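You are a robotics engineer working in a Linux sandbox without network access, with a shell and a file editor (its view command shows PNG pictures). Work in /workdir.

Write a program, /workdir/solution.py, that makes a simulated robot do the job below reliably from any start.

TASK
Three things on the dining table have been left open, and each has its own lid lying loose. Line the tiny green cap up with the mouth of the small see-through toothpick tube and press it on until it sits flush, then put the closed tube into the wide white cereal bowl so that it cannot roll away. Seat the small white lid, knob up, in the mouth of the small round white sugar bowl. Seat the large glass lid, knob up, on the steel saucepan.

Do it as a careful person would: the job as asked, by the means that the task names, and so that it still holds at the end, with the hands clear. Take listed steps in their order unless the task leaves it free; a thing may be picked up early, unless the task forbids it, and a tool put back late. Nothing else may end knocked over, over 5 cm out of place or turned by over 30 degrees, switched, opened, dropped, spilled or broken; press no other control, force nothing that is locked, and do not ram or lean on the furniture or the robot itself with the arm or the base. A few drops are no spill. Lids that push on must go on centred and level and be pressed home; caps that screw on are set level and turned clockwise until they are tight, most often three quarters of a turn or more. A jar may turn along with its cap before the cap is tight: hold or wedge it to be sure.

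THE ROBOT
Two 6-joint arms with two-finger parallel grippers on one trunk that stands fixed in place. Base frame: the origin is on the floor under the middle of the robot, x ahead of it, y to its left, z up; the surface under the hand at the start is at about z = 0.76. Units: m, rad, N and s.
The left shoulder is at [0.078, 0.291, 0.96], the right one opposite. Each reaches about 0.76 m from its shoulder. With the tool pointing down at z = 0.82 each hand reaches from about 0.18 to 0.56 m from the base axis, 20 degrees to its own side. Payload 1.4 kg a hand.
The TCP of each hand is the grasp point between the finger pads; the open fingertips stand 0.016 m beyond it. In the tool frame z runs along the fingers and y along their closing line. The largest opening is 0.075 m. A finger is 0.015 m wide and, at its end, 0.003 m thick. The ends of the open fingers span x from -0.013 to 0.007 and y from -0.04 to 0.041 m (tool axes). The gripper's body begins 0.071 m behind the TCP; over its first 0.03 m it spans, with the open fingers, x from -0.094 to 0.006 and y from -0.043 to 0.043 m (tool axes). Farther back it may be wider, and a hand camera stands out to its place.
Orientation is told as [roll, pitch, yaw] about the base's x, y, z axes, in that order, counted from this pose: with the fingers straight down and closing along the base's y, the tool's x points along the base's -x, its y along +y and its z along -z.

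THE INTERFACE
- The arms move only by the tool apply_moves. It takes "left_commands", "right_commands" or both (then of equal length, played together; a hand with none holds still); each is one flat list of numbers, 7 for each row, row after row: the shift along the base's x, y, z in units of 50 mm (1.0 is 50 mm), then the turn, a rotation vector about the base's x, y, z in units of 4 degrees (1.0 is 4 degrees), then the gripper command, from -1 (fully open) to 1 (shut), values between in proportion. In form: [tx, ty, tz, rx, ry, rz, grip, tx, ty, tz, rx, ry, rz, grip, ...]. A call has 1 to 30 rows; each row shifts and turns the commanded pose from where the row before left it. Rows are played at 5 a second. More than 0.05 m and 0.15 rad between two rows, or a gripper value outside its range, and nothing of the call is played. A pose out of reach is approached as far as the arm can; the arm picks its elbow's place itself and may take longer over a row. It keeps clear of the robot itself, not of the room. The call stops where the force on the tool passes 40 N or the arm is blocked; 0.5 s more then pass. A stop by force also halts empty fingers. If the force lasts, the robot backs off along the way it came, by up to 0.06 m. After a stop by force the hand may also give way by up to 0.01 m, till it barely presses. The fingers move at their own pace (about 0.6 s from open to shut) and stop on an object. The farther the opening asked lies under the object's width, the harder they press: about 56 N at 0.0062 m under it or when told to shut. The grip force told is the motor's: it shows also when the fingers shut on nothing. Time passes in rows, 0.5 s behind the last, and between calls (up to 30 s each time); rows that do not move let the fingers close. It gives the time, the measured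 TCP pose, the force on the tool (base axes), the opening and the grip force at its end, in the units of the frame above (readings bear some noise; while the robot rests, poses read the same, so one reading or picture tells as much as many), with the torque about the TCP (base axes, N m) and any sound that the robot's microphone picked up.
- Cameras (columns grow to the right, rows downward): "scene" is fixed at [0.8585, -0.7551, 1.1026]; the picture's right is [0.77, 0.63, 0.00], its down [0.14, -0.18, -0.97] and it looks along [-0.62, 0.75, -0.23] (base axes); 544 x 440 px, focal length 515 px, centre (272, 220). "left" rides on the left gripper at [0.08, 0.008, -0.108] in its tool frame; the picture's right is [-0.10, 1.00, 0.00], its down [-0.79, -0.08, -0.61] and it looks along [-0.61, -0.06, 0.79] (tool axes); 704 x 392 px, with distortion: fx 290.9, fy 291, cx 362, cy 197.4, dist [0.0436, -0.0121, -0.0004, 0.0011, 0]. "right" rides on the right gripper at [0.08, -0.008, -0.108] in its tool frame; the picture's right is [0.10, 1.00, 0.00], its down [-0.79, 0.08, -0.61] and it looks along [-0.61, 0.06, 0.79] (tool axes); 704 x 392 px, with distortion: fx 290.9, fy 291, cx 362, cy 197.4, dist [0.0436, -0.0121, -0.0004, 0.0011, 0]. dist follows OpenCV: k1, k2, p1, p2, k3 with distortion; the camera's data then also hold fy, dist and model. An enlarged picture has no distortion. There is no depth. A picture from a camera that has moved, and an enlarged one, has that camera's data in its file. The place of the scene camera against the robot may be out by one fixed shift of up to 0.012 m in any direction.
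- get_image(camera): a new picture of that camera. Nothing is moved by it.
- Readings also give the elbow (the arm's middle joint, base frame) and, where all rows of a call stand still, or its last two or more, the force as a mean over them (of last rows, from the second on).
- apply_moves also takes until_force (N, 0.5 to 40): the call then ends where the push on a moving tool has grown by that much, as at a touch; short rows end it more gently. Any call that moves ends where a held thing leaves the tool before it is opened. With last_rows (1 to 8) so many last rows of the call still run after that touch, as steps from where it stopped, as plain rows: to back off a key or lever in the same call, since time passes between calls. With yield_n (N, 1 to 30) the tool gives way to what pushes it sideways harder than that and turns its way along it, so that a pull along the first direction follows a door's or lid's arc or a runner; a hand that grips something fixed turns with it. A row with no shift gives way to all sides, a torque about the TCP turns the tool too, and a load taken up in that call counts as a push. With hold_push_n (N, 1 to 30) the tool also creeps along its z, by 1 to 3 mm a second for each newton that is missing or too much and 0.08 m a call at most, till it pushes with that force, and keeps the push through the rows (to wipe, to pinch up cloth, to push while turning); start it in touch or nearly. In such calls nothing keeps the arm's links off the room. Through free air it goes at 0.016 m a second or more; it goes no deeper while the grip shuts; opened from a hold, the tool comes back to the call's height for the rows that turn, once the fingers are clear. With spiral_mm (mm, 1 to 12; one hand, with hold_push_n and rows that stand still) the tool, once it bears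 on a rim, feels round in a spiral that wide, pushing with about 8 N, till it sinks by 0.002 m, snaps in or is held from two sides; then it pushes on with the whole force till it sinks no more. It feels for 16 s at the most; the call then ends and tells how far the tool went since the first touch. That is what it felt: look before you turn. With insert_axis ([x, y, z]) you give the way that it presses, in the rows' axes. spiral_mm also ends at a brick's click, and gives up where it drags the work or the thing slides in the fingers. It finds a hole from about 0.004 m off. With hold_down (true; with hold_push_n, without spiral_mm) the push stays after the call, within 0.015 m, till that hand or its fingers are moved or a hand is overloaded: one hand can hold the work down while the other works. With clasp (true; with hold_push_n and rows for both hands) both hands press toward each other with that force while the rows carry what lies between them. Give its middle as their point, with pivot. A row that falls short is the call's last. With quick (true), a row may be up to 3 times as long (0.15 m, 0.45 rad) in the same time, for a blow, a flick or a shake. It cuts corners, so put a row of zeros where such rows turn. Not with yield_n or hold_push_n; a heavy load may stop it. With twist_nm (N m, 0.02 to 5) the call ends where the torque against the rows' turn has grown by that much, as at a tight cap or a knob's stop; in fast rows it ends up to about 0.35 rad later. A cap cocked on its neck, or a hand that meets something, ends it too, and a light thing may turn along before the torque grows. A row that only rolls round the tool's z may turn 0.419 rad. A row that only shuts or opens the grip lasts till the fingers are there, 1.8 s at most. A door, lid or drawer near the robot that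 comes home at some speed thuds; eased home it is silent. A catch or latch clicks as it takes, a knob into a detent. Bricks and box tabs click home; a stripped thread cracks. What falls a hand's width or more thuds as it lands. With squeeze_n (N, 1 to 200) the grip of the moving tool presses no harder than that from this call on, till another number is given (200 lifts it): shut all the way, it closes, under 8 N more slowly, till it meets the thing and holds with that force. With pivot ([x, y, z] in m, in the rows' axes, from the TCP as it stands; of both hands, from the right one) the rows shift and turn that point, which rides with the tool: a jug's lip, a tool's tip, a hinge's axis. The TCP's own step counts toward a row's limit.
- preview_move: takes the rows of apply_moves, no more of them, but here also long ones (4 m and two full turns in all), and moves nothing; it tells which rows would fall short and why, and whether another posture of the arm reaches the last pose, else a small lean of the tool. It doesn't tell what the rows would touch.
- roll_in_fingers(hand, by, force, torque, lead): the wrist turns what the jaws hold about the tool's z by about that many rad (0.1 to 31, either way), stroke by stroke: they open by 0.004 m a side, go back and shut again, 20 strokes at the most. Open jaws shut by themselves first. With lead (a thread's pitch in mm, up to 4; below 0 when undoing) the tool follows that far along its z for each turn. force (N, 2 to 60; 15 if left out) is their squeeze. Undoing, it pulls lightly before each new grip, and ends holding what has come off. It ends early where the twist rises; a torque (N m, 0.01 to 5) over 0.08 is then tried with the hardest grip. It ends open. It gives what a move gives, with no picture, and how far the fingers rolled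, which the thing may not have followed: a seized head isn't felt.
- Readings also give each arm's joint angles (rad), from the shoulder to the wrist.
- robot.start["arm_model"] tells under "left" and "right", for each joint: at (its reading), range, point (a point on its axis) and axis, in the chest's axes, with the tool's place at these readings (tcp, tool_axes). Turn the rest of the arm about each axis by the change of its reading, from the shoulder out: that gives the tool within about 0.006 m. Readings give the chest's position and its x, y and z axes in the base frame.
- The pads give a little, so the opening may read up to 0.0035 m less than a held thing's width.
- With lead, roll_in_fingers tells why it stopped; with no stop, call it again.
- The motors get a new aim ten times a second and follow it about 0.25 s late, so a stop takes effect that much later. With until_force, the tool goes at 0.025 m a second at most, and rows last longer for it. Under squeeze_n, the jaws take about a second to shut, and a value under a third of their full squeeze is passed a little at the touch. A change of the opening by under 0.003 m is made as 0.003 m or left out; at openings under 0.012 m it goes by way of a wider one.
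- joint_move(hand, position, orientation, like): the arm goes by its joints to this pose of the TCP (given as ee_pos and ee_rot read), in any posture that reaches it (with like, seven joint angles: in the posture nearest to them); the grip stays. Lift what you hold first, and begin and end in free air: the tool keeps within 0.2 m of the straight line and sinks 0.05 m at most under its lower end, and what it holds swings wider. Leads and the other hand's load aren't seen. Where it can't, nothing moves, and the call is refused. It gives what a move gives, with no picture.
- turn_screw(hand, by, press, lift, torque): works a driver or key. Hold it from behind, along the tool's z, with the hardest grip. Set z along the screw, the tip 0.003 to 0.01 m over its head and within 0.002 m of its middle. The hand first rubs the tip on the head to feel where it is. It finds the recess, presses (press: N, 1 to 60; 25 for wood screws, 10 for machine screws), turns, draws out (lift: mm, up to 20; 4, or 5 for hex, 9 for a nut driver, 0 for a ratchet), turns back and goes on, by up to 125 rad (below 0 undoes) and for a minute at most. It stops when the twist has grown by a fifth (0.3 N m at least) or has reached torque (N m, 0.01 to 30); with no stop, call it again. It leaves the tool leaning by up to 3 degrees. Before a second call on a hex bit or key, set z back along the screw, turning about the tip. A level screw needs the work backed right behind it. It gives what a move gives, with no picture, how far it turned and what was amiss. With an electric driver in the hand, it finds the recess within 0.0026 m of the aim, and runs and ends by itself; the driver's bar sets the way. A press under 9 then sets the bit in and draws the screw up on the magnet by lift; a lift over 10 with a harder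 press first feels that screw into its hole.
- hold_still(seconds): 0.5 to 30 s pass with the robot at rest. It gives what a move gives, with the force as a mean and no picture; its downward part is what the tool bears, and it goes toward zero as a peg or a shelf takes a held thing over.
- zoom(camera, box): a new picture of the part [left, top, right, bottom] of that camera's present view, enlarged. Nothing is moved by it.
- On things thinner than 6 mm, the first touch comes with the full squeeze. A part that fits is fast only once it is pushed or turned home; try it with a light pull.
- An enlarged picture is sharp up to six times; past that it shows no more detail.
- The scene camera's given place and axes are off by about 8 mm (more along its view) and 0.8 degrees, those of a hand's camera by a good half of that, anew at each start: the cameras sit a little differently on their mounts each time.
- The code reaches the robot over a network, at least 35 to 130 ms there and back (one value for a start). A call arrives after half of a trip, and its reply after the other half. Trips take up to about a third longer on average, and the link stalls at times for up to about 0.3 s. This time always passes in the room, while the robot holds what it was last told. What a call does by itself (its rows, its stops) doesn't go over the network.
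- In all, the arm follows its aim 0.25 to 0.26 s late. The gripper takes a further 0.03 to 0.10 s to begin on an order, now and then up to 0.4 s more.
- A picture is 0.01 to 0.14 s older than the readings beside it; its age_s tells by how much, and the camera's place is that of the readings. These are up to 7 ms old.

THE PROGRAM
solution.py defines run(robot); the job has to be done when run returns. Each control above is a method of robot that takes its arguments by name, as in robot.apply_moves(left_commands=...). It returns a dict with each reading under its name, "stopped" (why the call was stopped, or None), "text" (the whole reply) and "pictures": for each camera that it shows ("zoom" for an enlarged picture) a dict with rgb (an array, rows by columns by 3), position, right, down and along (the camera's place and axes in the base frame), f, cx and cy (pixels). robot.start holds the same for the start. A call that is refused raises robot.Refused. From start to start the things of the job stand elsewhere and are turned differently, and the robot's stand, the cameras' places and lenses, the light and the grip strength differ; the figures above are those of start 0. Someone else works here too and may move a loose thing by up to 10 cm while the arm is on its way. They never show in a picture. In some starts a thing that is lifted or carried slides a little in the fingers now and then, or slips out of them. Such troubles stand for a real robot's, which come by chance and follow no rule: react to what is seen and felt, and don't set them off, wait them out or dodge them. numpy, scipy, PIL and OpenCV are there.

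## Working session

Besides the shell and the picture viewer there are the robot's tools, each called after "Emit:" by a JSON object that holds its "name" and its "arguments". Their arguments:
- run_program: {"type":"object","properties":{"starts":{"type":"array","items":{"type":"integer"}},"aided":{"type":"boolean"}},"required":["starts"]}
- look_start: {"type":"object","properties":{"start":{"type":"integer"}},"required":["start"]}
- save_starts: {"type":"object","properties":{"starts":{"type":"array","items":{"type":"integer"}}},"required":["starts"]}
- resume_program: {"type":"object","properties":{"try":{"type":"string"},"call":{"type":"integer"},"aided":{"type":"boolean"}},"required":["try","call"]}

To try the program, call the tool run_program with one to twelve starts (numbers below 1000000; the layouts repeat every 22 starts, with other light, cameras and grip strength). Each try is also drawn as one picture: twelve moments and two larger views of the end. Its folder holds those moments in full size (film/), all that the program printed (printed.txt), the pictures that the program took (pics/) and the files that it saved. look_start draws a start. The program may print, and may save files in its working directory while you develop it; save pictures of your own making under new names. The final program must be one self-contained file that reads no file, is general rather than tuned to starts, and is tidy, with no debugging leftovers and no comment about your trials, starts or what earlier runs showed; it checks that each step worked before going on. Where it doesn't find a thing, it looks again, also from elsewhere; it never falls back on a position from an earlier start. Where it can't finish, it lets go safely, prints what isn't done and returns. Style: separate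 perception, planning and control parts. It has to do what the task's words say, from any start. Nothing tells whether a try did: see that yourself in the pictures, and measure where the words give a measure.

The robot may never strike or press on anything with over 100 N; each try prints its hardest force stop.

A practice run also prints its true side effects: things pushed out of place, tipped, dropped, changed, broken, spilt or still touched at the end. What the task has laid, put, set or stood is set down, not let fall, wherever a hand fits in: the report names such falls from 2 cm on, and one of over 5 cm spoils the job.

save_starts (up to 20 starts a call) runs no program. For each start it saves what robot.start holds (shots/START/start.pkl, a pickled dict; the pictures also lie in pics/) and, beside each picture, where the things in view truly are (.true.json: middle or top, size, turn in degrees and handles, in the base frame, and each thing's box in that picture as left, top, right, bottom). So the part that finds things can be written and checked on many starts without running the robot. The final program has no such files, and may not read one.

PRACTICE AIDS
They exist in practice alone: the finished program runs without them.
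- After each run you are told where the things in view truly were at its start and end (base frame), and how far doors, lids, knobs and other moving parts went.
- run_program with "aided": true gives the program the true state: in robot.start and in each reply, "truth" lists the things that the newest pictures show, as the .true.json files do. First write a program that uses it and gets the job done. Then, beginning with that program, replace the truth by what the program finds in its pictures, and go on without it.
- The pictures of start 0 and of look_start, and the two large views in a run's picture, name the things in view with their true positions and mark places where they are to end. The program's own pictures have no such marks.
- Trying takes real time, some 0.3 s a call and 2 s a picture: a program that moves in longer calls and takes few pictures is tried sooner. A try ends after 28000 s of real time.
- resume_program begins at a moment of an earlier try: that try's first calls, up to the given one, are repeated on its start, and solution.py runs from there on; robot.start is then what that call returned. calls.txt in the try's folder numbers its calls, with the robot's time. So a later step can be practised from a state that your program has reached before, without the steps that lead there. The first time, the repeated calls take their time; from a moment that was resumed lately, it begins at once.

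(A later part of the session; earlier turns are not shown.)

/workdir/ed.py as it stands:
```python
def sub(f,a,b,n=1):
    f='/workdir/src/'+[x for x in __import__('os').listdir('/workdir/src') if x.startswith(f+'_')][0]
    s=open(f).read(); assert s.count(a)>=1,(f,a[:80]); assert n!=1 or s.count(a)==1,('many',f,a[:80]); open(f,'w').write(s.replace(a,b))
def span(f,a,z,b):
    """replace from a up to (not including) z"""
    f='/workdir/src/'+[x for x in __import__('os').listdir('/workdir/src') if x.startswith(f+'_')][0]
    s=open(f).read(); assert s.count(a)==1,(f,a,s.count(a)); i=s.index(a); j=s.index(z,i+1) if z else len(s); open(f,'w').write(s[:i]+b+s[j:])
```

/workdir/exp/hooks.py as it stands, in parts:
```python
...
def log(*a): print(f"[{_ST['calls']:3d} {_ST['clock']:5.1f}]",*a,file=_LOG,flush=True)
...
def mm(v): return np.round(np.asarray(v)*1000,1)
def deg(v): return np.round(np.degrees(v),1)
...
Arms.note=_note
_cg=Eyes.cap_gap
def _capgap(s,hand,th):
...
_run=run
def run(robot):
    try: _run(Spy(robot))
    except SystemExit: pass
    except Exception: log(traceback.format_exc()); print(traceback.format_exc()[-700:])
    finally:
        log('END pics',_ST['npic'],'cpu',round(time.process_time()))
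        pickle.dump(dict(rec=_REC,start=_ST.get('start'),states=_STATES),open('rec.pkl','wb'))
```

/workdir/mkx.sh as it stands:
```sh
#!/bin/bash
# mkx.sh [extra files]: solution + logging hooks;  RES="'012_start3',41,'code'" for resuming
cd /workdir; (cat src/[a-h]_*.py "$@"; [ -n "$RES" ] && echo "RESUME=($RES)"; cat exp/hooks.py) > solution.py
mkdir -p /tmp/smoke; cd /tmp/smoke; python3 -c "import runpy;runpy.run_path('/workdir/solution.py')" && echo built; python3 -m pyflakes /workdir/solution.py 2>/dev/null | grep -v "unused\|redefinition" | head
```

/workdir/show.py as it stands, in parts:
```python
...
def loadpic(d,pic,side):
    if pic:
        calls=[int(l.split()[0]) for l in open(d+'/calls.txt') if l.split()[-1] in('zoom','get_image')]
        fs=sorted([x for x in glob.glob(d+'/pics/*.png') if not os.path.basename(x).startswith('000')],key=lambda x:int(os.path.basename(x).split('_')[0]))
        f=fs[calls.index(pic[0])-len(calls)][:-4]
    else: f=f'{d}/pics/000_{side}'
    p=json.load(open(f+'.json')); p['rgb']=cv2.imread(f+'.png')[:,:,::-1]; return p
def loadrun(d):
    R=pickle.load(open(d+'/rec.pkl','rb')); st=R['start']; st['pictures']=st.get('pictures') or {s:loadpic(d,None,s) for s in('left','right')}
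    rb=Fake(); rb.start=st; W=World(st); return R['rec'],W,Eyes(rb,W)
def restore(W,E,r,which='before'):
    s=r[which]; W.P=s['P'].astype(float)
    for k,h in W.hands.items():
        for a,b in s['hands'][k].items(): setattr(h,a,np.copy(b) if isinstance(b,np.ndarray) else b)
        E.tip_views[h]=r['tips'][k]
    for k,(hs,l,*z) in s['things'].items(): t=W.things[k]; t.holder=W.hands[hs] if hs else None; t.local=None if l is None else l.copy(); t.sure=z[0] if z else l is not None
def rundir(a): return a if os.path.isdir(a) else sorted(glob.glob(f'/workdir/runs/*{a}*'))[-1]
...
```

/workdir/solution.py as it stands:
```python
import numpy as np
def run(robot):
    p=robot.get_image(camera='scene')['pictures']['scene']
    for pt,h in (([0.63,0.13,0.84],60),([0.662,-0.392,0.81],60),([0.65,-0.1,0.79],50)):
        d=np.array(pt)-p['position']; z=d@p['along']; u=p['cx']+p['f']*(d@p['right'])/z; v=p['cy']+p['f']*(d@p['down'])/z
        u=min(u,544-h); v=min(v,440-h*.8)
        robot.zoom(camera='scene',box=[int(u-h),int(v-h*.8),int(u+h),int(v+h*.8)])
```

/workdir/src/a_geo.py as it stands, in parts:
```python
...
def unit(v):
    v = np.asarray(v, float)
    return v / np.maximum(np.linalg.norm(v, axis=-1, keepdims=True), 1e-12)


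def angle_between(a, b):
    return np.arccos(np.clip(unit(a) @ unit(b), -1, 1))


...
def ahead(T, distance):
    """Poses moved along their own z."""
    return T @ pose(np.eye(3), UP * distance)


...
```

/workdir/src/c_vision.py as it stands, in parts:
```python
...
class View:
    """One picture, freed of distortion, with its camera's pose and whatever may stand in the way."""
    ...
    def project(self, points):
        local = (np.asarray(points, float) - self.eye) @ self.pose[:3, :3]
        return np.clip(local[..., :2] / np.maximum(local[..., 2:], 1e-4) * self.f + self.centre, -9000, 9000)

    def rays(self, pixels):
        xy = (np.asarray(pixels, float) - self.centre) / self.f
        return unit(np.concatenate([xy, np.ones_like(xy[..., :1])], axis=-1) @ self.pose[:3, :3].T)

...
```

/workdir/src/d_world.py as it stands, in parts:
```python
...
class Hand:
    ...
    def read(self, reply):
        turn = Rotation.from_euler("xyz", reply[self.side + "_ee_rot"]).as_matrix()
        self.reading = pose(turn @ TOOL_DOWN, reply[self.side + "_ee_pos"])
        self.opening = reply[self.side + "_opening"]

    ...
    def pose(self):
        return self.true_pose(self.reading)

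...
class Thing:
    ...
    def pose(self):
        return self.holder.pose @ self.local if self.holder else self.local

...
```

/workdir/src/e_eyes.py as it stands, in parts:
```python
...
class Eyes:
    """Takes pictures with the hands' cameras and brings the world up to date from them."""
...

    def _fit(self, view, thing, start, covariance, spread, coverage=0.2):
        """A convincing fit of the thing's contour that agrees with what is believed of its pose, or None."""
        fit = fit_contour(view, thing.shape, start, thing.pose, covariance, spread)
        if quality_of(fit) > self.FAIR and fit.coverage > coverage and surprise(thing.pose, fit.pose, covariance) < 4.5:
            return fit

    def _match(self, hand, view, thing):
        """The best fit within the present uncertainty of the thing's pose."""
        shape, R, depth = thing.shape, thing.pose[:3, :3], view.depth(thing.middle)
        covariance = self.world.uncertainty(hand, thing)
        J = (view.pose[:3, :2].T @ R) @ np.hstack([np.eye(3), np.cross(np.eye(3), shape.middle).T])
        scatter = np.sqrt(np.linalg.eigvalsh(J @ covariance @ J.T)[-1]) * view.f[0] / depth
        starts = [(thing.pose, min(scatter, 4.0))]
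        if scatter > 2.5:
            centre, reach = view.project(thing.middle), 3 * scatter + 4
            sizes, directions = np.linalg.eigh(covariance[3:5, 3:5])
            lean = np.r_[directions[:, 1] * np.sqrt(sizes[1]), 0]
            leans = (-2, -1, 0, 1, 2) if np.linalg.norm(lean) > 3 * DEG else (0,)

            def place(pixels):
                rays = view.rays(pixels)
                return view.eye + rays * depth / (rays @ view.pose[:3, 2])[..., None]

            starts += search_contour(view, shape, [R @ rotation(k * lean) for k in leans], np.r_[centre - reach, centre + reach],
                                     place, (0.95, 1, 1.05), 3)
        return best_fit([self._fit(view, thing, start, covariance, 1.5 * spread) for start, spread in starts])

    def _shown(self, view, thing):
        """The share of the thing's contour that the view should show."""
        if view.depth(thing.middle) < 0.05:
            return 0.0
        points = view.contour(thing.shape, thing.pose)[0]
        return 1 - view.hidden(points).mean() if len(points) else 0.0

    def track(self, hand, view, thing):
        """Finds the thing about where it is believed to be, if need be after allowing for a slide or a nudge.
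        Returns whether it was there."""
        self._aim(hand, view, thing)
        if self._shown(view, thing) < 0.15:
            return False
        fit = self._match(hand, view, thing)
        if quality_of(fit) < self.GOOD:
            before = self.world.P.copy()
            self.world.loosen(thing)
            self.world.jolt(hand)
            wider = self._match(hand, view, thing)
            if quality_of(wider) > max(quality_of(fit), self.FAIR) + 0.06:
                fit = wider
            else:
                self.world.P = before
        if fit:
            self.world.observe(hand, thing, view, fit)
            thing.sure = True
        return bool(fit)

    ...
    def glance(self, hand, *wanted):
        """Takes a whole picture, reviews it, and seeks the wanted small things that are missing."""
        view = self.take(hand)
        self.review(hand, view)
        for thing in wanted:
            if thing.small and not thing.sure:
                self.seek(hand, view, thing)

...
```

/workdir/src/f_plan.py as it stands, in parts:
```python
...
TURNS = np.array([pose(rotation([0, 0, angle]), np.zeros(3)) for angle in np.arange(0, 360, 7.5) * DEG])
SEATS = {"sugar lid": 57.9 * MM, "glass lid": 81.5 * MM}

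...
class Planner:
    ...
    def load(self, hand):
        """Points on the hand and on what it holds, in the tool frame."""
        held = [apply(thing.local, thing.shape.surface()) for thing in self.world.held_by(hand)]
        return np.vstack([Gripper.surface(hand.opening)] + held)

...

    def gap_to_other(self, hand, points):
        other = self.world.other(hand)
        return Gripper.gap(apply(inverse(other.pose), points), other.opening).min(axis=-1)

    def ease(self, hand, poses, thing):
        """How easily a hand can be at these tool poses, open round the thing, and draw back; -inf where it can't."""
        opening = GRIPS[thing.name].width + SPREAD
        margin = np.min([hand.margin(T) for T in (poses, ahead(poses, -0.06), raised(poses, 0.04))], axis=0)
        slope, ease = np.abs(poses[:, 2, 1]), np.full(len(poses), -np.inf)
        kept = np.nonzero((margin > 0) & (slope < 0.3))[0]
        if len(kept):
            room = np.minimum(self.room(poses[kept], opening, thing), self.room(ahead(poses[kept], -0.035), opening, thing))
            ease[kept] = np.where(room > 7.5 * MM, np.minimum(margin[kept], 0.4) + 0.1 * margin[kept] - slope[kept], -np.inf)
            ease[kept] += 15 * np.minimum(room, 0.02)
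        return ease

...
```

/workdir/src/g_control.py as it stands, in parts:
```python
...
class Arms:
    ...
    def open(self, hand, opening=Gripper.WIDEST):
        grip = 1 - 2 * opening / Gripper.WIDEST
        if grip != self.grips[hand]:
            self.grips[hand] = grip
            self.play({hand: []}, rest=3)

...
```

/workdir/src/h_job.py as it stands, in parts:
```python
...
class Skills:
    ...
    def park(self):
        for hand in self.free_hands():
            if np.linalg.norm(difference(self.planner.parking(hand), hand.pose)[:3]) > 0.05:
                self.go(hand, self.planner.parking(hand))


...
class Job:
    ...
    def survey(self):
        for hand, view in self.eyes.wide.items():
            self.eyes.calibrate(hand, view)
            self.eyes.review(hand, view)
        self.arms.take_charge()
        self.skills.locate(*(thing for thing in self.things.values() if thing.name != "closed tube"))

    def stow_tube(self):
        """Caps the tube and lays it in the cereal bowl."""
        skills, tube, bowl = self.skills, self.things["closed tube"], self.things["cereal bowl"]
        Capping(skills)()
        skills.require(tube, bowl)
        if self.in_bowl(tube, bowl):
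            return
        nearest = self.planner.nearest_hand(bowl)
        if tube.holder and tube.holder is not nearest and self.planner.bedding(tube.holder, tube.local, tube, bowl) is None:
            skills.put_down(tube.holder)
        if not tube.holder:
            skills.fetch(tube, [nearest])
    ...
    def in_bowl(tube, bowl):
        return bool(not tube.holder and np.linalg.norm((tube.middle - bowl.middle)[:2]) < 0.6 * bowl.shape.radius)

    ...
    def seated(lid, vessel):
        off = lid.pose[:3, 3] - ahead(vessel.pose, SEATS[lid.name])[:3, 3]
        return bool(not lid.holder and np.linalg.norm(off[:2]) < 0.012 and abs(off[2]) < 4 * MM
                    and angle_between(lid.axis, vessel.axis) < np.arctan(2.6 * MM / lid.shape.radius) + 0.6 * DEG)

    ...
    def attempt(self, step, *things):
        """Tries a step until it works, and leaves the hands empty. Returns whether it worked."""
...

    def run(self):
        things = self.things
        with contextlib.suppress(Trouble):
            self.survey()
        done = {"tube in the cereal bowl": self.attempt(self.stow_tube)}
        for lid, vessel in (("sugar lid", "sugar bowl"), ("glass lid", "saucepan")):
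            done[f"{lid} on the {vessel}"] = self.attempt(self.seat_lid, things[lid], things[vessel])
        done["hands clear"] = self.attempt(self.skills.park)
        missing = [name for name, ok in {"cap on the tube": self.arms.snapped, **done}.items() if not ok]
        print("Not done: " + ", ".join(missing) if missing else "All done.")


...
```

View /workdir/v/a.png

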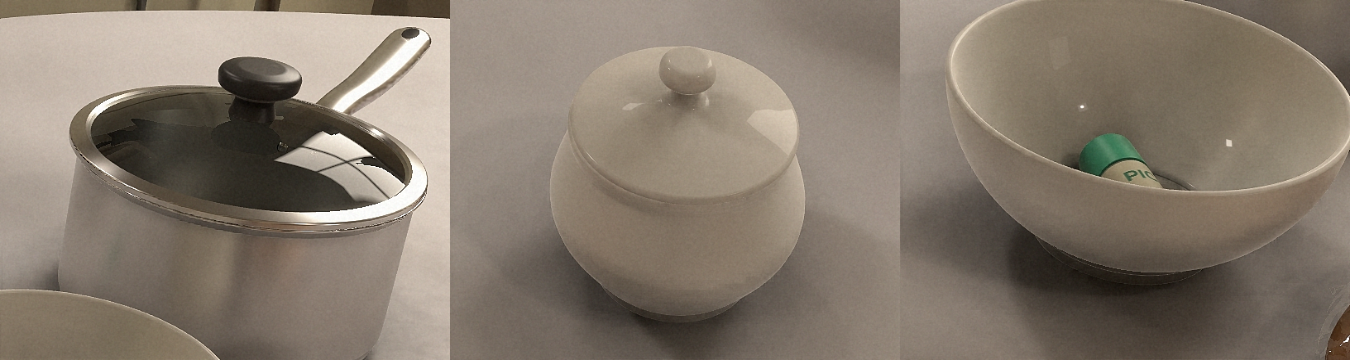

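```bash
cd /workdir && ./lg 016_start5 "." 175 53 66
```

```text
[53 93.4] #53 track r tube OK f933 q[0.72] c0.64 in [0 0 0] 0.0 at [430 -106 808] ax [0.32 0.89 0.33] err [-5.5 4.2 1.4]
[53 93.4] #54 track r cap OK f933 q[0.8 0.8] c0.25 in [0 -0.3 -0.4] 0.1 at [436 -69 825] ax [-0.11 0.85 0.52] err [-5.4 3.9 0.6]
[54 93.4] #55 track l cap OK f628 q[0.91] c0.47 in [0 0 -0.1] 0.1 at [436 -70 825] ax [-0.11 0.85 0.52] err [-5.3 3.5 0.6]
[54 93.4] #56 track l tube OK f628 q[0.67 0.67] c0.66 in [-0.2 -0.2 0.1] 0.1 at [430 -106 808] ax [0.32 0.89 0.33] err [-5.5 4.2 1.5]
[54 93.4] == rim -> [-3.977 1.003 6.694] 
[54 93.4] >> hook
[55 97.5] mv l9 [434 -85 840] F[-3 2 2] o21.3 off [-0.4 0.7 1.1] 0.2
[56 97.5] #57 track r tube OK f957 q[0.72 0.26] c0.57 in [0 0 0] 0.0 at [431 -107 808] ax [0.32 0.89 0.33] err [-5.9 5.4 1 ]
[56 97.5] #58 track r cap OK f957 q[0.85 0.83] c0.18 in [-0.3 -0.4 -2.1] 7.8 at [437 -79 820] ax [0.02 0.88 0.47] err [-4.7 3.7 0.2]
[57 97.5] #59 track l cap OK f680 q[0.91 0.47] c0.47 in [0.1 1.4 -0.8] 7.2 at [437 -79 821] ax [-0.1 0.85 0.51] err [-4.6 4.1 0.6]
[57 97.5] #60 track l tube MISS f680 q[0.43 0.37] c0.26 
[57 97.5] == rim -> [-0.971 -1.479 -6.905] 
[58 102.0] mv l6 [435 -69 844] F[3 -3 -3] o21.3 off [-0.6 0.3 -1.3] 0.4
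[59 102.0] #61 track r tube OK f933 q[0.71] c0.64 in [0 0 0.1] 0.0 at [433 -102 808] ax [0.31 0.89 0.33] err [-4.2 9.8 2.4]
[59 102.0] #62 track r cap OK f933 q[0.8 0.8] c0.20 in [1.2 -0.7 -0.5] 2.3 at [437 -64 825] ax [-0.15 0.84 0.53] err [-4.9 5.3 2 ]
[60 102.0] #63 track l cap OK f615 q[0.9 0.9] c0.46 in [0.1 0.6 0.4] 1.9 at [438 -64 825] ax [-0.13 0.85 0.51] err [-5.1 5.1 1.7]
[60 102.0] #64 track l tube OK f615 q[0.7 0.29] c0.79 in [-1.4 -3.5 1 ] 0.6 at [433 -107 808] ax [0.3 0.89 0.33] err [-3.8 5.3 2.5]
[61 105.1] mv l3 [433 -77 844] F[-3 2 2] o21.3 off [-1.3 1 -0.3] 0.1
[62 106.1] mv l2 [434 -78 846] F[-3 3 1] o21.3 off [0.4 -0.6 1 ] 0.3
[63 107.2] mv l2 [434 -77 844] F[-3 2 1] o21.3 off [0.2 0.2 -0.8] 0.3
[64 109.6] mv l9 [435 -87 839] F[-3 2 2] o21.3 off [-1.1 0.1 1.1] 0.5
[65 109.6] #65 track r tube OK f965 q[0.72 0.3 ] c0.54 in [0 0 0.1] 0.0 at [434 -107 808] ax [0.31 0.89 0.33] err [-4.2 5.9 2.2]
[65 109.6] #66 track r cap MISS f965 q[0.85 0.85] c0.15 
[66 109.6] #67 track l cap OK f675 q[0.9 0.9] c0.48 in [0 0 -0.2] 0.1 at [439 -81 820] ax [-0.12 0.85 0.51] err [-4.7 4.3 0.7]
[66 109.6] #68 track l tube OK f675 q[0.75 0.33] c0.49 in [-0.1 -1.4 0.7] 0.1 at [434 -108 808] ax [0.31 0.89 0.33] err [-4.3 5.3 1.9]
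[66 109.6] == rim -> [-0.172 0.034 -2.084] 
[66 109.6] >> slide_on
```

```bash
cd /workdir && python3 - <<'EOF'
exec(open('/workdir/ed.py').read())
sub('f','"glass lid": 81.5 * MM','"glass lid": 85.5 * MM')
sub('e','''    def _fit(self, view, thing, start, covariance, spread, coverage=0.2):''','''    def _fit(self, view, thing, start, covariance, spread, coverage):''')
sub('e','''    def _match(self, hand, view, thing):
        """The best fit within the present uncertainty of the thing's pose."""''','''    def _match(self, hand, view, thing, coverage):
        """The best fit, of at least this share of the contour, within the present uncertainty of the thing's pose."""''')
sub('e','covariance, 1.5 * spread) for start','covariance, 1.5 * spread, coverage) for start')
sub('e','''        if self._shown(view, thing) < 0.15:
            return False
        fit = self._match(hand, view, thing)''','''        if self._shown(view, thing) < 0.2:
            return False
        fit = self._match(hand, view, thing, 0.18)''')
sub('e','wider = self._match(hand, view, thing)','wider = self._match(hand, view, thing, 0.27)')
span('f','    def gap_to_other','    def ease','')
span('h','    def run(self):','def run(robot)','''    def look_over(self):
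        """Takes the hands clear and has them look at the table once more."""
        self.skills.park()
        for hand in self.skills.hands:
            self.eyes.glance(hand)

    def run(self):
        steps = [(self.stow_tube, self.in_bowl, "closed tube", "cereal bowl"), (self.seat_lid, self.seated, "sugar lid", "sugar bowl"),
                 (self.seat_lid, self.seated, "glass lid", "saucepan")]
        steps = [(step, done, (self.things[thing], self.things[vessel])) for step, done, thing, vessel in steps]
        with contextlib.suppress(Trouble):
            self.survey()
        for _ in range(2):
            for step, done, things in steps:
                if not done(*things):
                    self.attempt(step, *things)
            clear = self.attempt(self.look_over)
            missing = [f"{things[0].name} not placed at the {things[1].name}" for _, done, things in steps if not done(*things)]
            if not missing:
                break
        missing += ["cap not pressed on"] * (not self.arms.snapped) + ["hands not clear"] * (not clear)
        print("Not done: " + "; ".join(missing) if missing else "All done.")


''')
sub('h','''    def stow_tube(self):
        """Caps the tube and lays it in the cereal bowl."""
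        skills, tube, bowl = self.skills, self.things["closed tube"], self.things["cereal bowl"]
''','''    def stow_tube(self, tube, bowl):
        """Caps the tube and lays it in the cereal bowl."""
        skills = self.skills
''')
sub('h','''        return bool(not tube.holder and np.linalg''','''        return bool(tube.sure and not tube.holder and np.linalg''')
sub('h','''        off = lid.pose[:3, 3] - ahead(vessel.pose, SEATS[lid.name])[:3, 3]
        return bool(not lid.holder and np.linalg.norm(off[:2]) < 0.012 and abs(off[2]) < 4 * MM
''','''        if not lid.sure or not vessel.known:
            return False
        off = lid.pose[:3, 3] - ahead(vessel.pose, SEATS[lid.name])[:3, 3]
        return bool(not lid.holder and np.linalg.norm(off[:2]) < 8 * MM and abs(off[2]) < 4.5 * MM
''')
s=open('/workdir/exp/hooks.py').read()
s=s.replace("_cg=Eyes.cap_gap",'''_sd=Job.seated
def _seated(lid,v):
    r=_sd(lid,v)
    if lid.sure and v.known and not lid.holder and np.linalg.norm(lid.middle-v.middle)<0.08: log('== seated',lid.name,r,mm(lid.pose[:3,3]-ahead(v.pose,SEATS[lid.name])[:3,3]),deg(angle_between(lid.axis,v.axis)))
    return r
Job.seated=staticmethod(_seated)
_cg=Eyes.cap_gap''')
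open('/workdir/exp/hooks.py','w').write(s)
EOF
./mkx.sh; cat > sm <<'EOF'
#!/bin/bash
# sm RUN: one summary line (+troubles) per start
for d in /workdir/runs/$1_*; do b=$(basename $d); echo "$b $(grep -E 'END' $d/log.txt | cut -c1-40) hooks:$(grep -c '>> hook' $d/log.txt)/$(grep -c 'rim' $d/log.txt) gap:$(grep cap_gap $d/log.txt | sed 's/.*-> //' | tr -d '\n')"; /workdir/lg $b "TROUBLE|Trace|Error|LIMIT|seated.*False|REFUSED" 130 | head -${2:-6}; done
EOF
chmod +x sm
```

```text
built
```

Emit:
{"name": "run_program", "arguments": {"starts": [4,6,7,8,9,10,11,12,13,14], "aided": true}}

```text
start 4: the program ran to its end; ended at 405 s after 221 calls; force stops 0; side effects: none; picture: runs/018_start4/film.png
truly, at the start (base frame, m): sugar bowl lid middle [0.483, -0.141, 0.778], turned -162.0 degrees; sugar bowl middle [0.613, -0.265, 0.792], turned -174.0 degrees; toothpick tube middle [0.525, -0.001, 0.77], turned 90.0 degrees; cereal bowl middle [0.63, -0.01, 0.794], turned 90.0 degrees; saucepan lid middle [0.417, 0.307, 0.789], turned -95.0 degrees; saucepan middle [0.63, 0.313, 0.809], turned 90.0 degrees; lid middle [0.5, 0.09, 0.769], turned 90.0 degrees; lid middle [0.6, -0.755, 0.997], turned 90.0 degrees
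truly, at the end (base frame, m): sugar bowl lid middle [0.614, -0.265, 0.836], turned -178.0 degrees; sugar bowl middle [0.613, -0.265, 0.792], turned -174.0 degrees; toothpick tube middle [0.632, -0.01, 0.779], turned 91.0 degrees; cereal bowl middle [0.63, -0.01, 0.794], turned 90.0 degrees; saucepan lid middle [0.631, 0.231, 0.875], turned -163.0 degrees; saucepan middle [0.63, 0.313, 0.809], turned 90.0 degrees
Trouble: the sugar lid isn't where it was
Trouble: the glass lid can't be made out from close by
All done.

start 6: the program ran to its end; ended at 269 s after 162 calls; force stops 0; side effects: none; picture: runs/018_start6/film.png
truly, at the start (base frame, m): sugar bowl lid middle [0.35, -0.129, 0.778], turned 102.0 degrees; sugar bowl middle [0.563, -0.239, 0.792], turned 132.0 degrees; toothpick tube middle [0.475, 0.049, 0.77], turned 90.0 degrees; cereal bowl middle [0.58, 0.04, 0.794], turned 90.0 degrees; saucepan lid middle [0.332, 0.264, 0.789], turned -6.0 degrees; saucepan middle [0.58, 0.363, 0.809], turned 90.0 degrees; lid middle [0.45, 0.14, 0.769], turned 90.0 degrees
truly, at the end (base frame, m): sugar bowl lid middle [0.564, -0.239, 0.836], turned 33.0 degrees; sugar bowl middle [0.563, -0.239, 0.792], turned 132.0 degrees; toothpick tube middle [0.585, 0.039, 0.793], turned 107.0 degrees; cereal bowl middle [0.58, 0.04, 0.794], turned 90.0 degrees; saucepan lid middle [0.58, 0.28, 0.875], turned -66.0 degrees; saucepan middle [0.58, 0.363, 0.809], turned 90.0 degrees; lid middle [0.585, 0.039, 0.813], turned 116.0 degrees; lid middle [0.55, -0.705, 0.997], turned 90.0 degrees
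All done.

start 7: the program ran to its end; ended at 435 s after 267 calls; force stops 0; side effects: none; picture: runs/018_start7/film.png
truly, at the start (base frame, m): sugar bowl lid middle [0.418, -0.12, 0.778], turned 4.0 degrees; sugar bowl middle [0.651, -0.185, 0.792], turned 135.0 degrees; toothpick tube middle [0.525, 0.049, 0.77], turned 90.0 degrees; cereal bowl middle [0.63, 0.04, 0.794], turned 90.0 degrees; saucepan lid middle [0.379, 0.284, 0.789], turned 104.0 degrees; saucepan middle [0.63, 0.363, 0.809], turned 90.0 degrees; lid middle [0.5, 0.14, 0.769], turned 90.0 degrees; lid middle [0.6, -0.705, 0.997], turned 90.0 degrees; orange flask middle [0.6, -0.705, 0.884], turned 90.0 degrees
truly, at the end (base frame, m): sugar bowl lid middle [0.655, -0.185, 0.836], turned -66.0 degrees; sugar bowl middle [0.653, -0.185, 0.792], turned 136.0 degrees; toothpick tube middle [0.63, 0.041, 0.779], turned 61.0 degrees; cereal bowl middle [0.63, 0.04, 0.794], turned 90.0 degrees; saucepan lid middle [0.632, 0.28, 0.876], turned 66.0 degrees; saucepan middle [0.63, 0.363, 0.809], turned 90.0 degrees; lid middle [0.612, 0.051, 0.779], turned 61.0 degrees; bag of snacks middle [0.904, 0.046, 0.792]; red cloth middle [0.792, 0.601, 0.773], its own corners [[0.843, 0.471, 0.763], [0.869, 0.619, 0.766], [0.848, 0.693, 0.783], [0.734, 0.499, 0.781]], 51% lying open; pot holder middle [0.908, -0.337, 0.769]; bag of rolls middle [0.947, -0.13, 0.79]
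Trouble: the cap didn't go over the neck
Trouble: the sugar lid slipped out of the fingers
Trouble: the glass lid doesn't sit right
Trouble: the glass lid doesn't sit right
Trouble: the fingers didn't get round the glass lid
dev limit

start 8: the program ran to its end; ended at 328 s after 192 calls; force stops 0; side effects: none; picture: runs/018_start8/film.png
truly, at the start (base frame, m): sugar bowl lid middle [0.457, -0.198, 0.778], turned -171.0 degrees; sugar bowl middle [0.667, -0.328, 0.792], turned 10.0 degrees; toothpick tube middle [0.525, -0.101, 0.77], turned 90.0 degrees; cereal bowl middle [0.638, -0.113, 0.794], turned -90.0 degrees; saucepan lid middle [0.381, 0.18, 0.789], turned 112.0 degrees; saucepan middle [0.63, 0.213, 0.809], turned 90.0 degrees; lid middle [0.5, -0.01, 0.769], turned 90.0 degrees
truly, at the end (base frame, m): sugar bowl lid middle [0.674, -0.328, 0.836], turned -134.0 degrees; sugar bowl middle [0.673, -0.328, 0.792], turned 10.0 degrees; toothpick tube middle [0.635, -0.114, 0.779], turned 57.0 degrees; cereal bowl middle [0.638, -0.113, 0.794], turned -90.0 degrees; saucepan lid middle [0.63, 0.131, 0.875], turned 49.0 degrees; saucepan middle [0.63, 0.213, 0.809], turned 90.0 degrees; lid middle [0.618, -0.103, 0.779], turned 57.0 degrees
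Trouble: the glass lid slipped out of the fingers
All done.

start 9: the program ran to its end; ended at 334 s after 220 calls; force stops 0; side effects: none; picture: runs/018_start9/film.png
truly, at the start (base frame, m): sugar bowl lid middle [0.494, -0.305, 0.778], turned 127.0 degrees; sugar bowl middle [0.619, -0.325, 0.792], turned 108.0 degrees; toothpick tube middle [0.525, -0.051, 0.77], turned 90.0 degrees; cereal bowl middle [0.655, -0.083, 0.794], turned -81.0 degrees; saucepan lid middle [0.363, 0.161, 0.789], turned 78.0 degrees; saucepan middle [0.63, 0.263, 0.809], turned 90.0 degrees; lid middle [0.5, 0.04, 0.769], turned 90.0 degrees
truly, at the end (base frame, m): sugar bowl lid middle [0.62, -0.324, 0.836], turned 158.0 degrees; sugar bowl middle [0.619, -0.325, 0.792], turned 108.0 degrees; toothpick tube middle [0.657, -0.083, 0.779], turned 58.0 degrees; cereal bowl middle [0.655, -0.083, 0.794], turned -81.0 degrees; saucepan lid middle [0.632, 0.18, 0.875], turned 136.0 degrees; saucepan middle [0.632, 0.263, 0.809], turned 90.0 degrees
Trouble: the glass lid doesn't sit right
All done.

start 10: the program ran to its end; ended at 293 s after 178 calls; force stops 0; side effects: none; picture: runs/018_start10/film.png
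truly, at the start (base frame, m): sugar bowl lid middle [0.404, -0.082, 0.778], turned 28.0 degrees; sugar bowl middle [0.605, -0.079, 0.792], turned -4.0 degrees; toothpick tube middle [0.475, 0.099, 0.77], turned 90.0 degrees; cereal bowl middle [0.611, 0.101, 0.794], turned -92.0 degrees; saucepan lid middle [0.35, 0.395, 0.789], turned 69.0 degrees; saucepan middle [0.58, 0.413, 0.809], turned 90.0 degrees; lid middle [0.45, 0.19, 0.769], turned 90.0 degrees; orange flask middle [0.55, -0.655, 0.884], turned 90.0 degrees; lid middle [0.55, -0.655, 0.997], turned 90.0 degrees
truly, at the end (base frame, m): sugar bowl lid middle [0.606, -0.079, 0.836], turned 65.0 degrees; sugar bowl middle [0.605, -0.079, 0.792], turned -4.0 degrees; toothpick tube middle [0.618, 0.1, 0.793], turned 97.0 degrees; cereal bowl middle [0.611, 0.101, 0.794], turned -92.0 degrees; saucepan lid middle [0.581, 0.33, 0.876], turned 114.0 degrees; saucepan middle [0.58, 0.413, 0.809], turned 90.0 degrees; lid middle [0.55, -0.655, 0.997], turned 90.0 degrees; lid middle [0.618, 0.1, 0.813], turned 97.0 degrees; orange flask middle [0.55, -0.655, 0.884], turned 90.0 degrees
All done.

start 11: the program ran to its end; ended at 431 s after 290 calls; force stops 0; side effects: none; picture: runs/018_start11/film.png
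truly, at the start (base frame, m): sugar bowl lid middle [0.494, -0.134, 0.778], turned -119.0 degrees; sugar bowl middle [0.636, -0.258, 0.792], turned -56.0 degrees; toothpick tube middle [0.575, -0.001, 0.77], turned 90.0 degrees; cereal bowl middle [0.699, -0.014, 0.794], turned 180.0 degrees; saucepan lid middle [0.403, 0.117, 0.789], turned 79.0 degrees; saucepan middle [0.68, 0.313, 0.809], turned 90.0 degrees; lid middle [0.55, 0.09, 0.769], turned 90.0 degrees
truly, at the end (base frame, m): sugar bowl lid middle [0.64, -0.258, 0.836], turned -104.0 degrees; sugar bowl middle [0.639, -0.258, 0.792], turned -56.0 degrees; toothpick tube middle [0.697, -0.014, 0.779], turned 66.0 degrees; cereal bowl middle [0.699, -0.014, 0.794], turned 179.0 degrees; saucepan lid middle [0.691, 0.226, 0.875], turned 146.0 degrees; saucepan middle [0.687, 0.31, 0.809], turned 92.0 degrees; lid middle [0.679, -0.006, 0.779], turned 66.0 degrees; bag of snacks middle [0.954, -0.004, 0.792]; red cloth middle [0.842, 0.551, 0.773], its own corners [[0.893, 0.421, 0.763], [0.919, 0.569, 0.766], [0.898, 0.643, 0.783], [0.784, 0.449, 0.781]], 51% lying open; pot holder middle [0.958, -0.387, 0.769]; bag of rolls middle [0.997, -0.18, 0.79]
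Trouble: the sugar lid isn't where it was
Trouble: the glass lid doesn't sit right
Trouble: the glass lid doesn't sit right
Trouble: the glass lid doesn't sit right
Trouble: the glass lid doesn't sit right
dev limit

start 12: the program ran to its end; ended at 287 s after 172 calls; force stops 0; side effects: none; picture: runs/018_start12/film.png
truly, at the start (base frame, m): sugar bowl lid middle [0.457, -0.342, 0.778], turned -39.0 degrees; sugar bowl middle [0.659, -0.267, 0.792], turned 82.0 degrees; toothpick tube middle [0.475, -0.101, 0.77], turned 90.0 degrees; cereal bowl middle [0.596, -0.091, 0.794], turned -179.0 degrees; saucepan lid middle [0.323, 0.184, 0.789], turned -147.0 degrees; saucepan middle [0.58, 0.213, 0.809], turned 90.0 degrees; lid middle [0.45, -0.01, 0.769], turned 90.0 degrees
truly, at the end (base frame, m): sugar bowl lid middle [0.66, -0.267, 0.836], turned -85.0 degrees; sugar bowl middle [0.659, -0.267, 0.792], turned 82.0 degrees; toothpick tube middle [0.596, -0.092, 0.779], turned 39.0 degrees; cereal bowl middle [0.596, -0.091, 0.794], turned -179.0 degrees; saucepan lid middle [0.582, 0.13, 0.876], turned 161.0 degrees; saucepan middle [0.58, 0.214, 0.809], turned 90.0 degrees; lid middle [0.583, -0.076, 0.779], turned 39.0 degrees
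Trouble: the sugar lid isn't where it was
All done.

start 13: the program ran to its end; ended at 331 s after 193 calls; force stops 0; side effects: none; picture: runs/018_start13/film.png
truly, at the start (base frame, m): sugar bowl lid middle [0.393, -0.291, 0.778], turned 173.0 degrees; sugar bowl middle [0.556, -0.285, 0.792], turned 123.0 degrees; toothpick tube middle [0.425, -0.101, 0.77], turned 90.0 degrees; cereal bowl middle [0.53, -0.11, 0.794], turned 90.0 degrees; saucepan lid middle [0.252, 0.089, 0.789], turned -175.0 degrees; saucepan middle [0.53, 0.213, 0.809], turned 90.0 degrees; lid middle [0.4, -0.01, 0.769], turned 90.0 degrees
truly, at the end (base frame, m): sugar bowl lid middle [0.557, -0.285, 0.836], turned -127.0 degrees; sugar bowl middle [0.556, -0.285, 0.792], turned 123.0 degrees; toothpick tube middle [0.531, -0.115, 0.779], turned 52.0 degrees; cereal bowl middle [0.53, -0.11, 0.794], turned 90.0 degrees; saucepan lid middle [0.252, 0.089, 0.789], turned -175.0 degrees; saucepan middle [0.53, 0.213, 0.809], turned 90.0 degrees; lid middle [0.515, -0.102, 0.779], turned 52.0 degrees
Trouble: the glass lid isn't where it was
Trouble: the glass lid isn't where it was
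Trouble: the glass lid isn't where it was
Trouble: the glass lid isn't where it was
Trouble: the glass lid isn't where it was
dev limit

start 14: the program ran to its end; ended at 324 s after 191 calls; force stops 0; side effects: none; picture: runs/018_start14/film.png
truly, at the start (base frame, m): sugar bowl lid middle [0.38, -0.231, 0.778], turned 86.0 degrees; sugar bowl middle [0.599, -0.179, 0.792], turned -21.0 degrees; toothpick tube middle [0.475, 0.049, 0.77], turned 90.0 degrees; cereal bowl middle [0.604, 0.074, 0.794], turned 81.0 degrees; saucepan lid middle [0.311, 0.326, 0.789], turned 119.0 degrees; saucepan middle [0.58, 0.363, 0.809], turned 90.0 degrees; lid middle [0.45, 0.14, 0.769], turned 90.0 degrees
truly, at the end (base frame, m): sugar bowl lid middle [0.6, -0.179, 0.836], turned 19.0 degrees; sugar bowl middle [0.599, -0.179, 0.792], turned -21.0 degrees; toothpick tube middle [0.604, 0.078, 0.779], turned 94.0 degrees; cereal bowl middle [0.604, 0.074, 0.794], turned 81.0 degrees; saucepan lid middle [0.58, 0.279, 0.875], turned 172.0 degrees; saucepan middle [0.58, 0.363, 0.809], turned 90.0 degrees; lid middle [0.584, 0.077, 0.779], turned 94.0 degrees
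Trouble: the cap didn't go over the neck
All done.
```

```bash
cd /workdir
for s in 7 9 11; do echo == $s; ./lg 018_start$s "seated glass|lower" 130 | tail -7; done; for s in 4 6 8 10 12 14; do ./lg 018_start$s "seated" 130 | awk '{print $5,$6,$7,$8,$9,$10,$11}' | uniq | tr '\n' '|'; echo; done
```

```text
== 7
[206 352.4] == lower left T[635 267 905]z[0.66 -0.04 -0.75] -> True 
[212 362.2] == seated glass lid False [-2.4 0.6 -6.8] 0.3
[212 362.2] == seated glass lid False [-2.4 0.6 -6.8] 0.3
[244 402.7] == lower left T[639 264 900]z[0.67 0 -0.74] -> True 
[250 413.6] == seated glass lid False [-2 0.3 -7.1] 0.4
[250 413.6] == seated glass lid False [-2 0.3 -7.1] 0.4
[266 433.5] == seated glass lid False [-5.7 0.6 -5.4] 0.3
== 9
[133 214.8] == lower right T[615 -323 858]z[0.58 -0.07 -0.81] -> True 
[170 267.3] == lower left T[631 179 900]z[0.64 -0.17 -0.75] -> True 
[176 276.1] == seated glass lid False [-2.8 1.4 -5.1] 0.4
[176 276.1] == seated glass lid False [-2.8 1.4 -5.1] 0.4
[210 316.1] == lower left T[635 178 899]z[0.64 -0.17 -0.75] -> True 
[216 324.7] == seated glass lid True [0 0.9 -3.8] 0.1
[220 333.1] == seated glass lid True [-5.1 -1.1 -3.7] 0.2
== 11
[211 330.4] == seated glass lid False [-1.4 1.2 -6.2] 0.1
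[242 366.9] == lower left T[680 224 901]z[0.75 -0.1 -0.66] -> True 
[248 376.0] == seated glass lid False [-0.4 0.1 -7.7] 0.2
[248 376.0] == seated glass lid False [-0.4 0.1 -7.7] 0.2
[283 416.9] == lower left T[681 223 901]z[0.75 -0.1 -0.65] -> True 
[289 425.6] == seated glass lid False [0.2 0.1 -8.1] 0.2
[289 425.6] == seated glass lid False [0.2 0.1 -8.1] 0.2
sugar lid True [2.2 0.4 -0.8] 1.6|glass lid True [0.6 -1.2 -3.6] 0.1|sugar lid True [3 0.4 -0.8] 1.9|glass lid True [-1.4 -0.2 -3.1] 0.1|
sugar lid True [1.1 -0.4 -0.4] 2.2|glass lid True [1 -0.8 -1.8] 0.8|sugar lid True [1.8 -0.1 -0.5] 2.2|glass lid True [-1.6 0.4 -2.3] 0.7|
sugar lid True [0.6 -0.3 -1.3] 1.6|glass lid True [-0.9 -1 -3.2] 0.3|sugar lid True [3.1 -0.4 -1.8] 1.1|glass lid True [-5.1 -0.4 -3.5] 0.3|
sugar lid True [1.9 0.4 -1.2] 0.3|glass lid True [-0.7 -0.9 -1.8] 0.2|sugar lid True [1.9 1.3 -1.1] 0.3|glass lid True [-0.8 -0.8 -1.7] 0.2|
sugar lid True [1.4 -0.1 -1.1] 0.4|glass lid True [0.4 -0.5 -2.3] 0.3|sugar lid True [1.2 -0.1 -1.1] 0.8|glass lid True [-4.5 -1.8 -1.9] 0.3|
sugar lid True [1.3 0.6 -0.2] 1.7|glass lid True [-2.4 -0.1 -1.8] 0.9|sugar lid True [-0.7 2.7 -0.1] 1.7|glass lid True [-6.4 -0.9 -2.3] 0.7|
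```

```bash
cd /workdir && ./lg 018_start13 "#|TROUBLE|>> (pick|close)" 150 | awk '/pick glass/{f=1} f' | head -22
```

```text
[129 205.3] >> pick glass lid [left,right] 
[131 213.3] #95 track l cereal bowl OK f291 q[0.72 0.32] c0.57 in [-7.4 -5.6 3.6] 0.6 at [534 -126 794] err [4.5 -15.8 0.1]
[131 213.3] #96 track l glass lid OK f291 q[0.86] c0.61 in [1.3 -1 1.2] 0.1 at [266 84 789] err [13.8 -4.9 -0.1]
[131 213.3] #97 track l sugar bowl MISS f291 q[0.46 0.44] c0.26 
[131 213.3] #98 track l sugar lid OK f291 q[0.61 0.61] c0.73 in [-0.9 -0.4 -0.1] 0.3 at [554 -301 835] err [-3.1 -16 -1.4]
[132 213.3] #99 track l glass lid OK f664 q[0.86] c0.61 in [0 -0.1 0.5] 0.0 at [266 84 789] err [13.8 -5.1 -0.1]
[134 220.8] #100 track l cereal bowl OK f291 q[0.8 0.8] c0.95 in [0.6 -1.1 0.1] 0.1 at [534 -126 794] err [4.5 -16.1 0.2]
[134 220.8] #101 track l saucepan OK f291 q[0.62 0.55] c0.94 in [0.4 3.7 6.6] 0.1 at [552 112 805] err [21.5 -18.2 -4 ]
[134 220.8] #102 track l glass lid OK f291 q[0.5 0.5] c0.64 in [-1.2 -1 0.2] 0.1 at [266 84 789] err [13.9 -5.3 -0.2]
[134 220.8] #103 track l sugar bowl OK f291 q[0.55 0.53] c0.49 in [-0.6 -1.7 -1 ] 0.2 at [553 -301 793] err [-2.6 -16.3 1 ]
[134 220.8] #104 track l sugar lid OK f291 q[0.68 0.68] c0.70 in [0.7 -0.3 -0.5] 0.4 at [554 -300 834] err [-3.3 -15.5 -1.5]
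[135 220.8] #105 track l glass lid OK f681 q[0.56 0.54] c0.66 in [-0.1 -0.1 0 ] 0.1 at [266 84 789] err [14 -5.4 -0.2]
[135 220.8] >> close_in left glass lid T[29 0 45]z[-0.57 0 -0.82] T[264 83 814]z[0.55 0.15 -0.82]
[138 226.7] #106 track l glass lid MISS f571 q[0.15 0.15] c0.75 
[139 226.7] #107 track l glass lid MISS f574 q[0.15 0.14] c0.76 
[139 226.7] !! TROUBLE in close_in the glass lid isn't where it was
[142 233.5] #108 track l cereal bowl OK f291 q[0.8] c0.56 in [1.3 -1 0.5] 0.1 at [535 -126 794] err [4.7 -16.1 0.2]
[142 233.5] #109 track l saucepan OK f291 q[0.64 0.64] c1.00 in [-1 0.4 0.6] 0.0 at [555 114 805] err [25.3 -16.5 -3.9]
[142 233.5] #110 track l glass lid MISS f291 q[0.46 0.46] c0.99 
[142 233.5] #111 track l sugar bowl OK f291 q[0.63 0.63] c0.54 in [0.2 -0.5 0 ] 0.1 at [554 -301 793] err [-2.5 -16.2 1 ]
[142 233.5] #112 track l sugar lid OK f291 q[0.65 0.65] c0.88 in [0.9 0.4 -0.1] 0.3 at [554 -300 835] err [-3.1 -14.8 -1.4]
[142 233.5] #113 propose l glass lid MISS f291 q[0.55 0.46] c0.37 
```

```bash
cd /workdir && ./lg 018_start13 "mv|TROUBLE|>> (pick|close)" 150 129 139 | head -12;  python3 show.py 018_start13 99 102 105 106 s=0.8
```

```text
[129 205.3] >> pick glass lid [left,right] 
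[130 213.3] mv l28 [259 132 878] F[-1 0 1] o75.0 off [-3.1 0.9 -2.2] 0.6
[133 220.8] mv l28 [230 99 876] F[0 0 2] o75.0 off [-4 -0.3 -3.4] 0.5
[135 220.8] >> close_in left glass lid T[29 0 45]z[-0.57 0 -0.82] T[264 83 814]z[0.55 0.15 -0.82]
[136 225.1] mv l3 [230 99 875] F[0 2 1] o61.6 
[137 226.7] mv l5 [243 100 836] F[-1 -1 2] o61.6 off [-2.5 -1.6 -1.6] 0.2
[139 226.7] !! TROUBLE in close_in the glass lid isn't where it was
```

View /workdir/v/a.png

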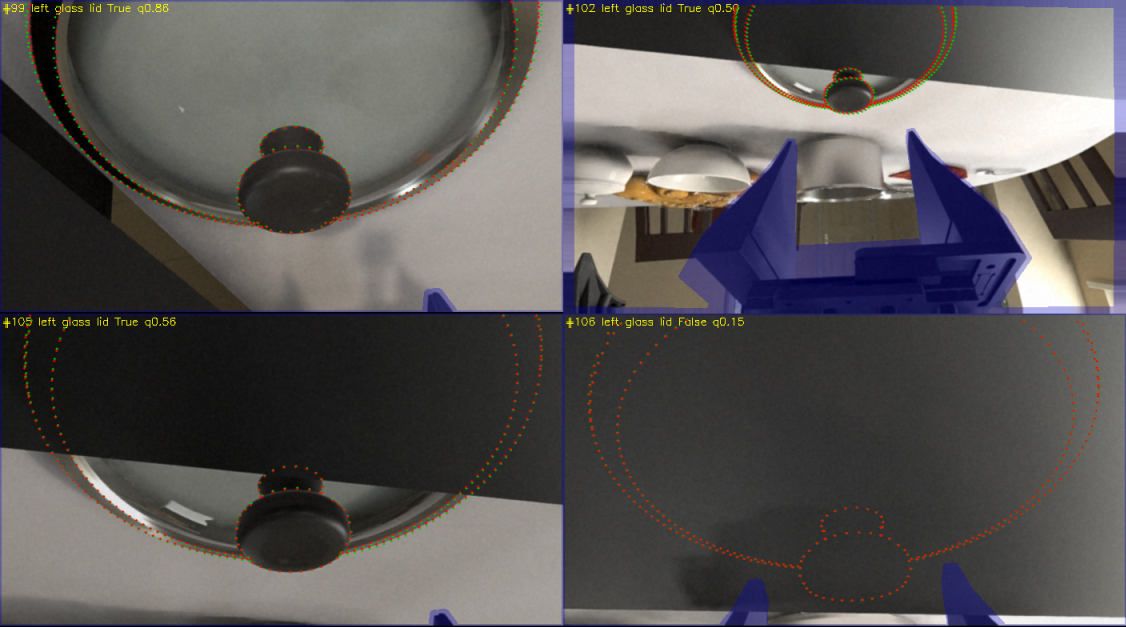

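```bash
cd /workdir && cat > t22.py <<'EOF'
import sys; sys.argv=['x']
exec(open('/workdir/show.py').read())
d=rundir('018_start13'); rec,W,E=loadrun(d)
A=[];b=[]
for i,pts in ((102,[(570-563,45),(1120-563,97)]),(105,[(2,447-314),(560,503-314)]),(106,[(570-563,609-314),(1120-563,616-314)])):
    r=rec[i]; v=View(loadpic(d,r['pic'],r['side'])); restore(W,E,r,'after'); v.pose=W.hands['left'].camera
    for p in pts:
        ray=v.rays(np.array(p)/0.8); n=unit([ray[2],-ray[0]]); A.append(n); b.append(n@v.eye[[0,2]])
    print(v.eye.round(3))
s=np.linalg.lstsq(np.array(A),np.array(b),rcond=None)[0]; print('edge x,z',s,np.array(A)@s-b)
p=json.load(open('start0/pics/000_scene.json')); p['rgb']=cv2.imread('start0/pics/000_scene.png')[:,:,::-1]; v=View(p)
for name,px in (('front top R',(30,287)),('front bot R',(31,312)),('front top L',(371,207)),('front bot L',(370,228)),('back top L',(300,190))):
    ray=v.rays(np.array(px,float)); print(name,[ (v.eye+ray*(x-v.eye[0])/ray[0]).round(3) for x in (s[0],0.19,0.21)])
print({k:v for k,v in W.hands['left'].kinematics.__dict__.items() if k in('points','base')})
EOF
python3 t22.py; python3 -c "
import cv2
im=cv2.imread('/workdir/start0/pics/000_scene.png')[150:350,0:400]; cv2.imwrite('/workdir/v/a.png',cv2.resize(im,None,fx=2,fy=2,interpolation=cv2.INTER_CUBIC))"
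```

```text
[0.099 0.051 0.922]
[0.1   0.051 0.921]
[0.113 0.052 0.881]
edge x,z [0.1773 0.859 ] [-0.0022  0.0026 -0.0011  0.0011 -0.0006  0.0002]
front top R [array([ 0.177, -0.446,  0.852]), array([ 0.19 , -0.452,  0.856]), array([ 0.21 , -0.461,  0.864])]
front bot R [array([ 0.177, -0.449,  0.815]), array([ 0.19 , -0.454,  0.821]), array([ 0.21 , -0.463,  0.829])]
front top L [array([0.177, 0.523, 0.809]), array([0.19 , 0.499, 0.814]), array([0.21 , 0.462, 0.823])]
front bot L [array([0.177, 0.523, 0.748]), array([0.19 , 0.499, 0.754]), array([0.21 , 0.462, 0.765])]
back top L [array([0.177, 0.183, 0.903]), array([0.19 , 0.165, 0.906]), array([0.21 , 0.138, 0.912])]
{'points': array([[0.0599, 0.3001, 0.9191],
       [0.0743, 0.2862, 0.96  ],
       [0.1316, 0.2307, 1.2116],
       [0.3093, 0.0588, 1.2618],
       [0.3374, 0.0316, 1.1875],
       [0.309 , 0.0593, 1.1525]]), 'base': array([0.0599, 0.3001])}
```

View /workdir/v/a.png

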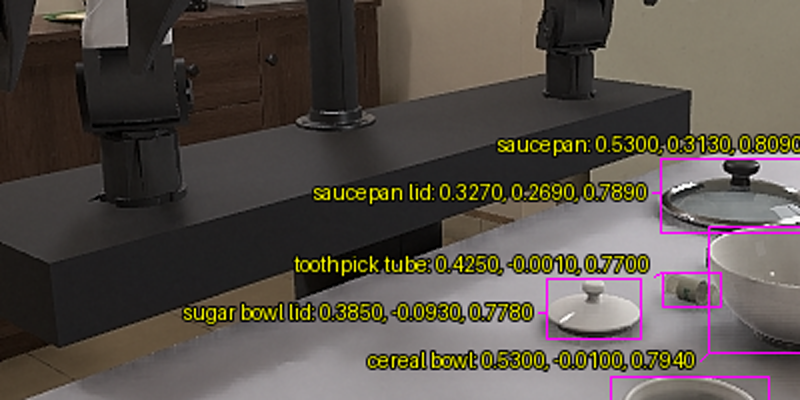

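```bash
cd /workdir && cat > t23.py <<'EOF'
import sys; sys.argv=['x']
exec(open('/workdir/show.py').read())
from scipy.optimize import least_squares
p=json.load(open('start0/pics/000_scene.json')); p['rgb']=cv2.imread('start0/pics/000_scene.png')[:,:,::-1]; v=View(p)
px=np.array([(52,262),(691,91),(57,346),(540,73),(335,122)])/2+[-.25,149.75]
def f(a):
    x,w,top,bot,back,xp=a
    return (v.project(np.array([(x,-w,top),(x,w,top),(x,-w,bot),(back,w,top),(xp,0,top)]))-px).ravel()
r=least_squares(f,[.17,.45,.86,.8,0,0.05]); print(r.x.round(3),r.fun.round(1))
for s in range(0,22,3):
    st=pickle.load(open(f'shots/{s}/start.pkl','rb')); print(np.round(st['chest position'],3),end=' ')
EOF
python3 t23.py
```

```text
[ 0.144  0.437  0.85   0.786 -0.121 -0.071] [-1.1  0.2 -0.1  0.1  1.2 -0.1  0.1 -0.8 -0.1  0.4]
[-0.    0.    0.96] [ 0.   -0.    0.96] [0.   0.   0.96] [0.   0.   0.96] [ 0.   -0.    0.96] [ 0.   -0.    0.96] [0.   0.   0.96] [-0.    0.    0.96] 
```

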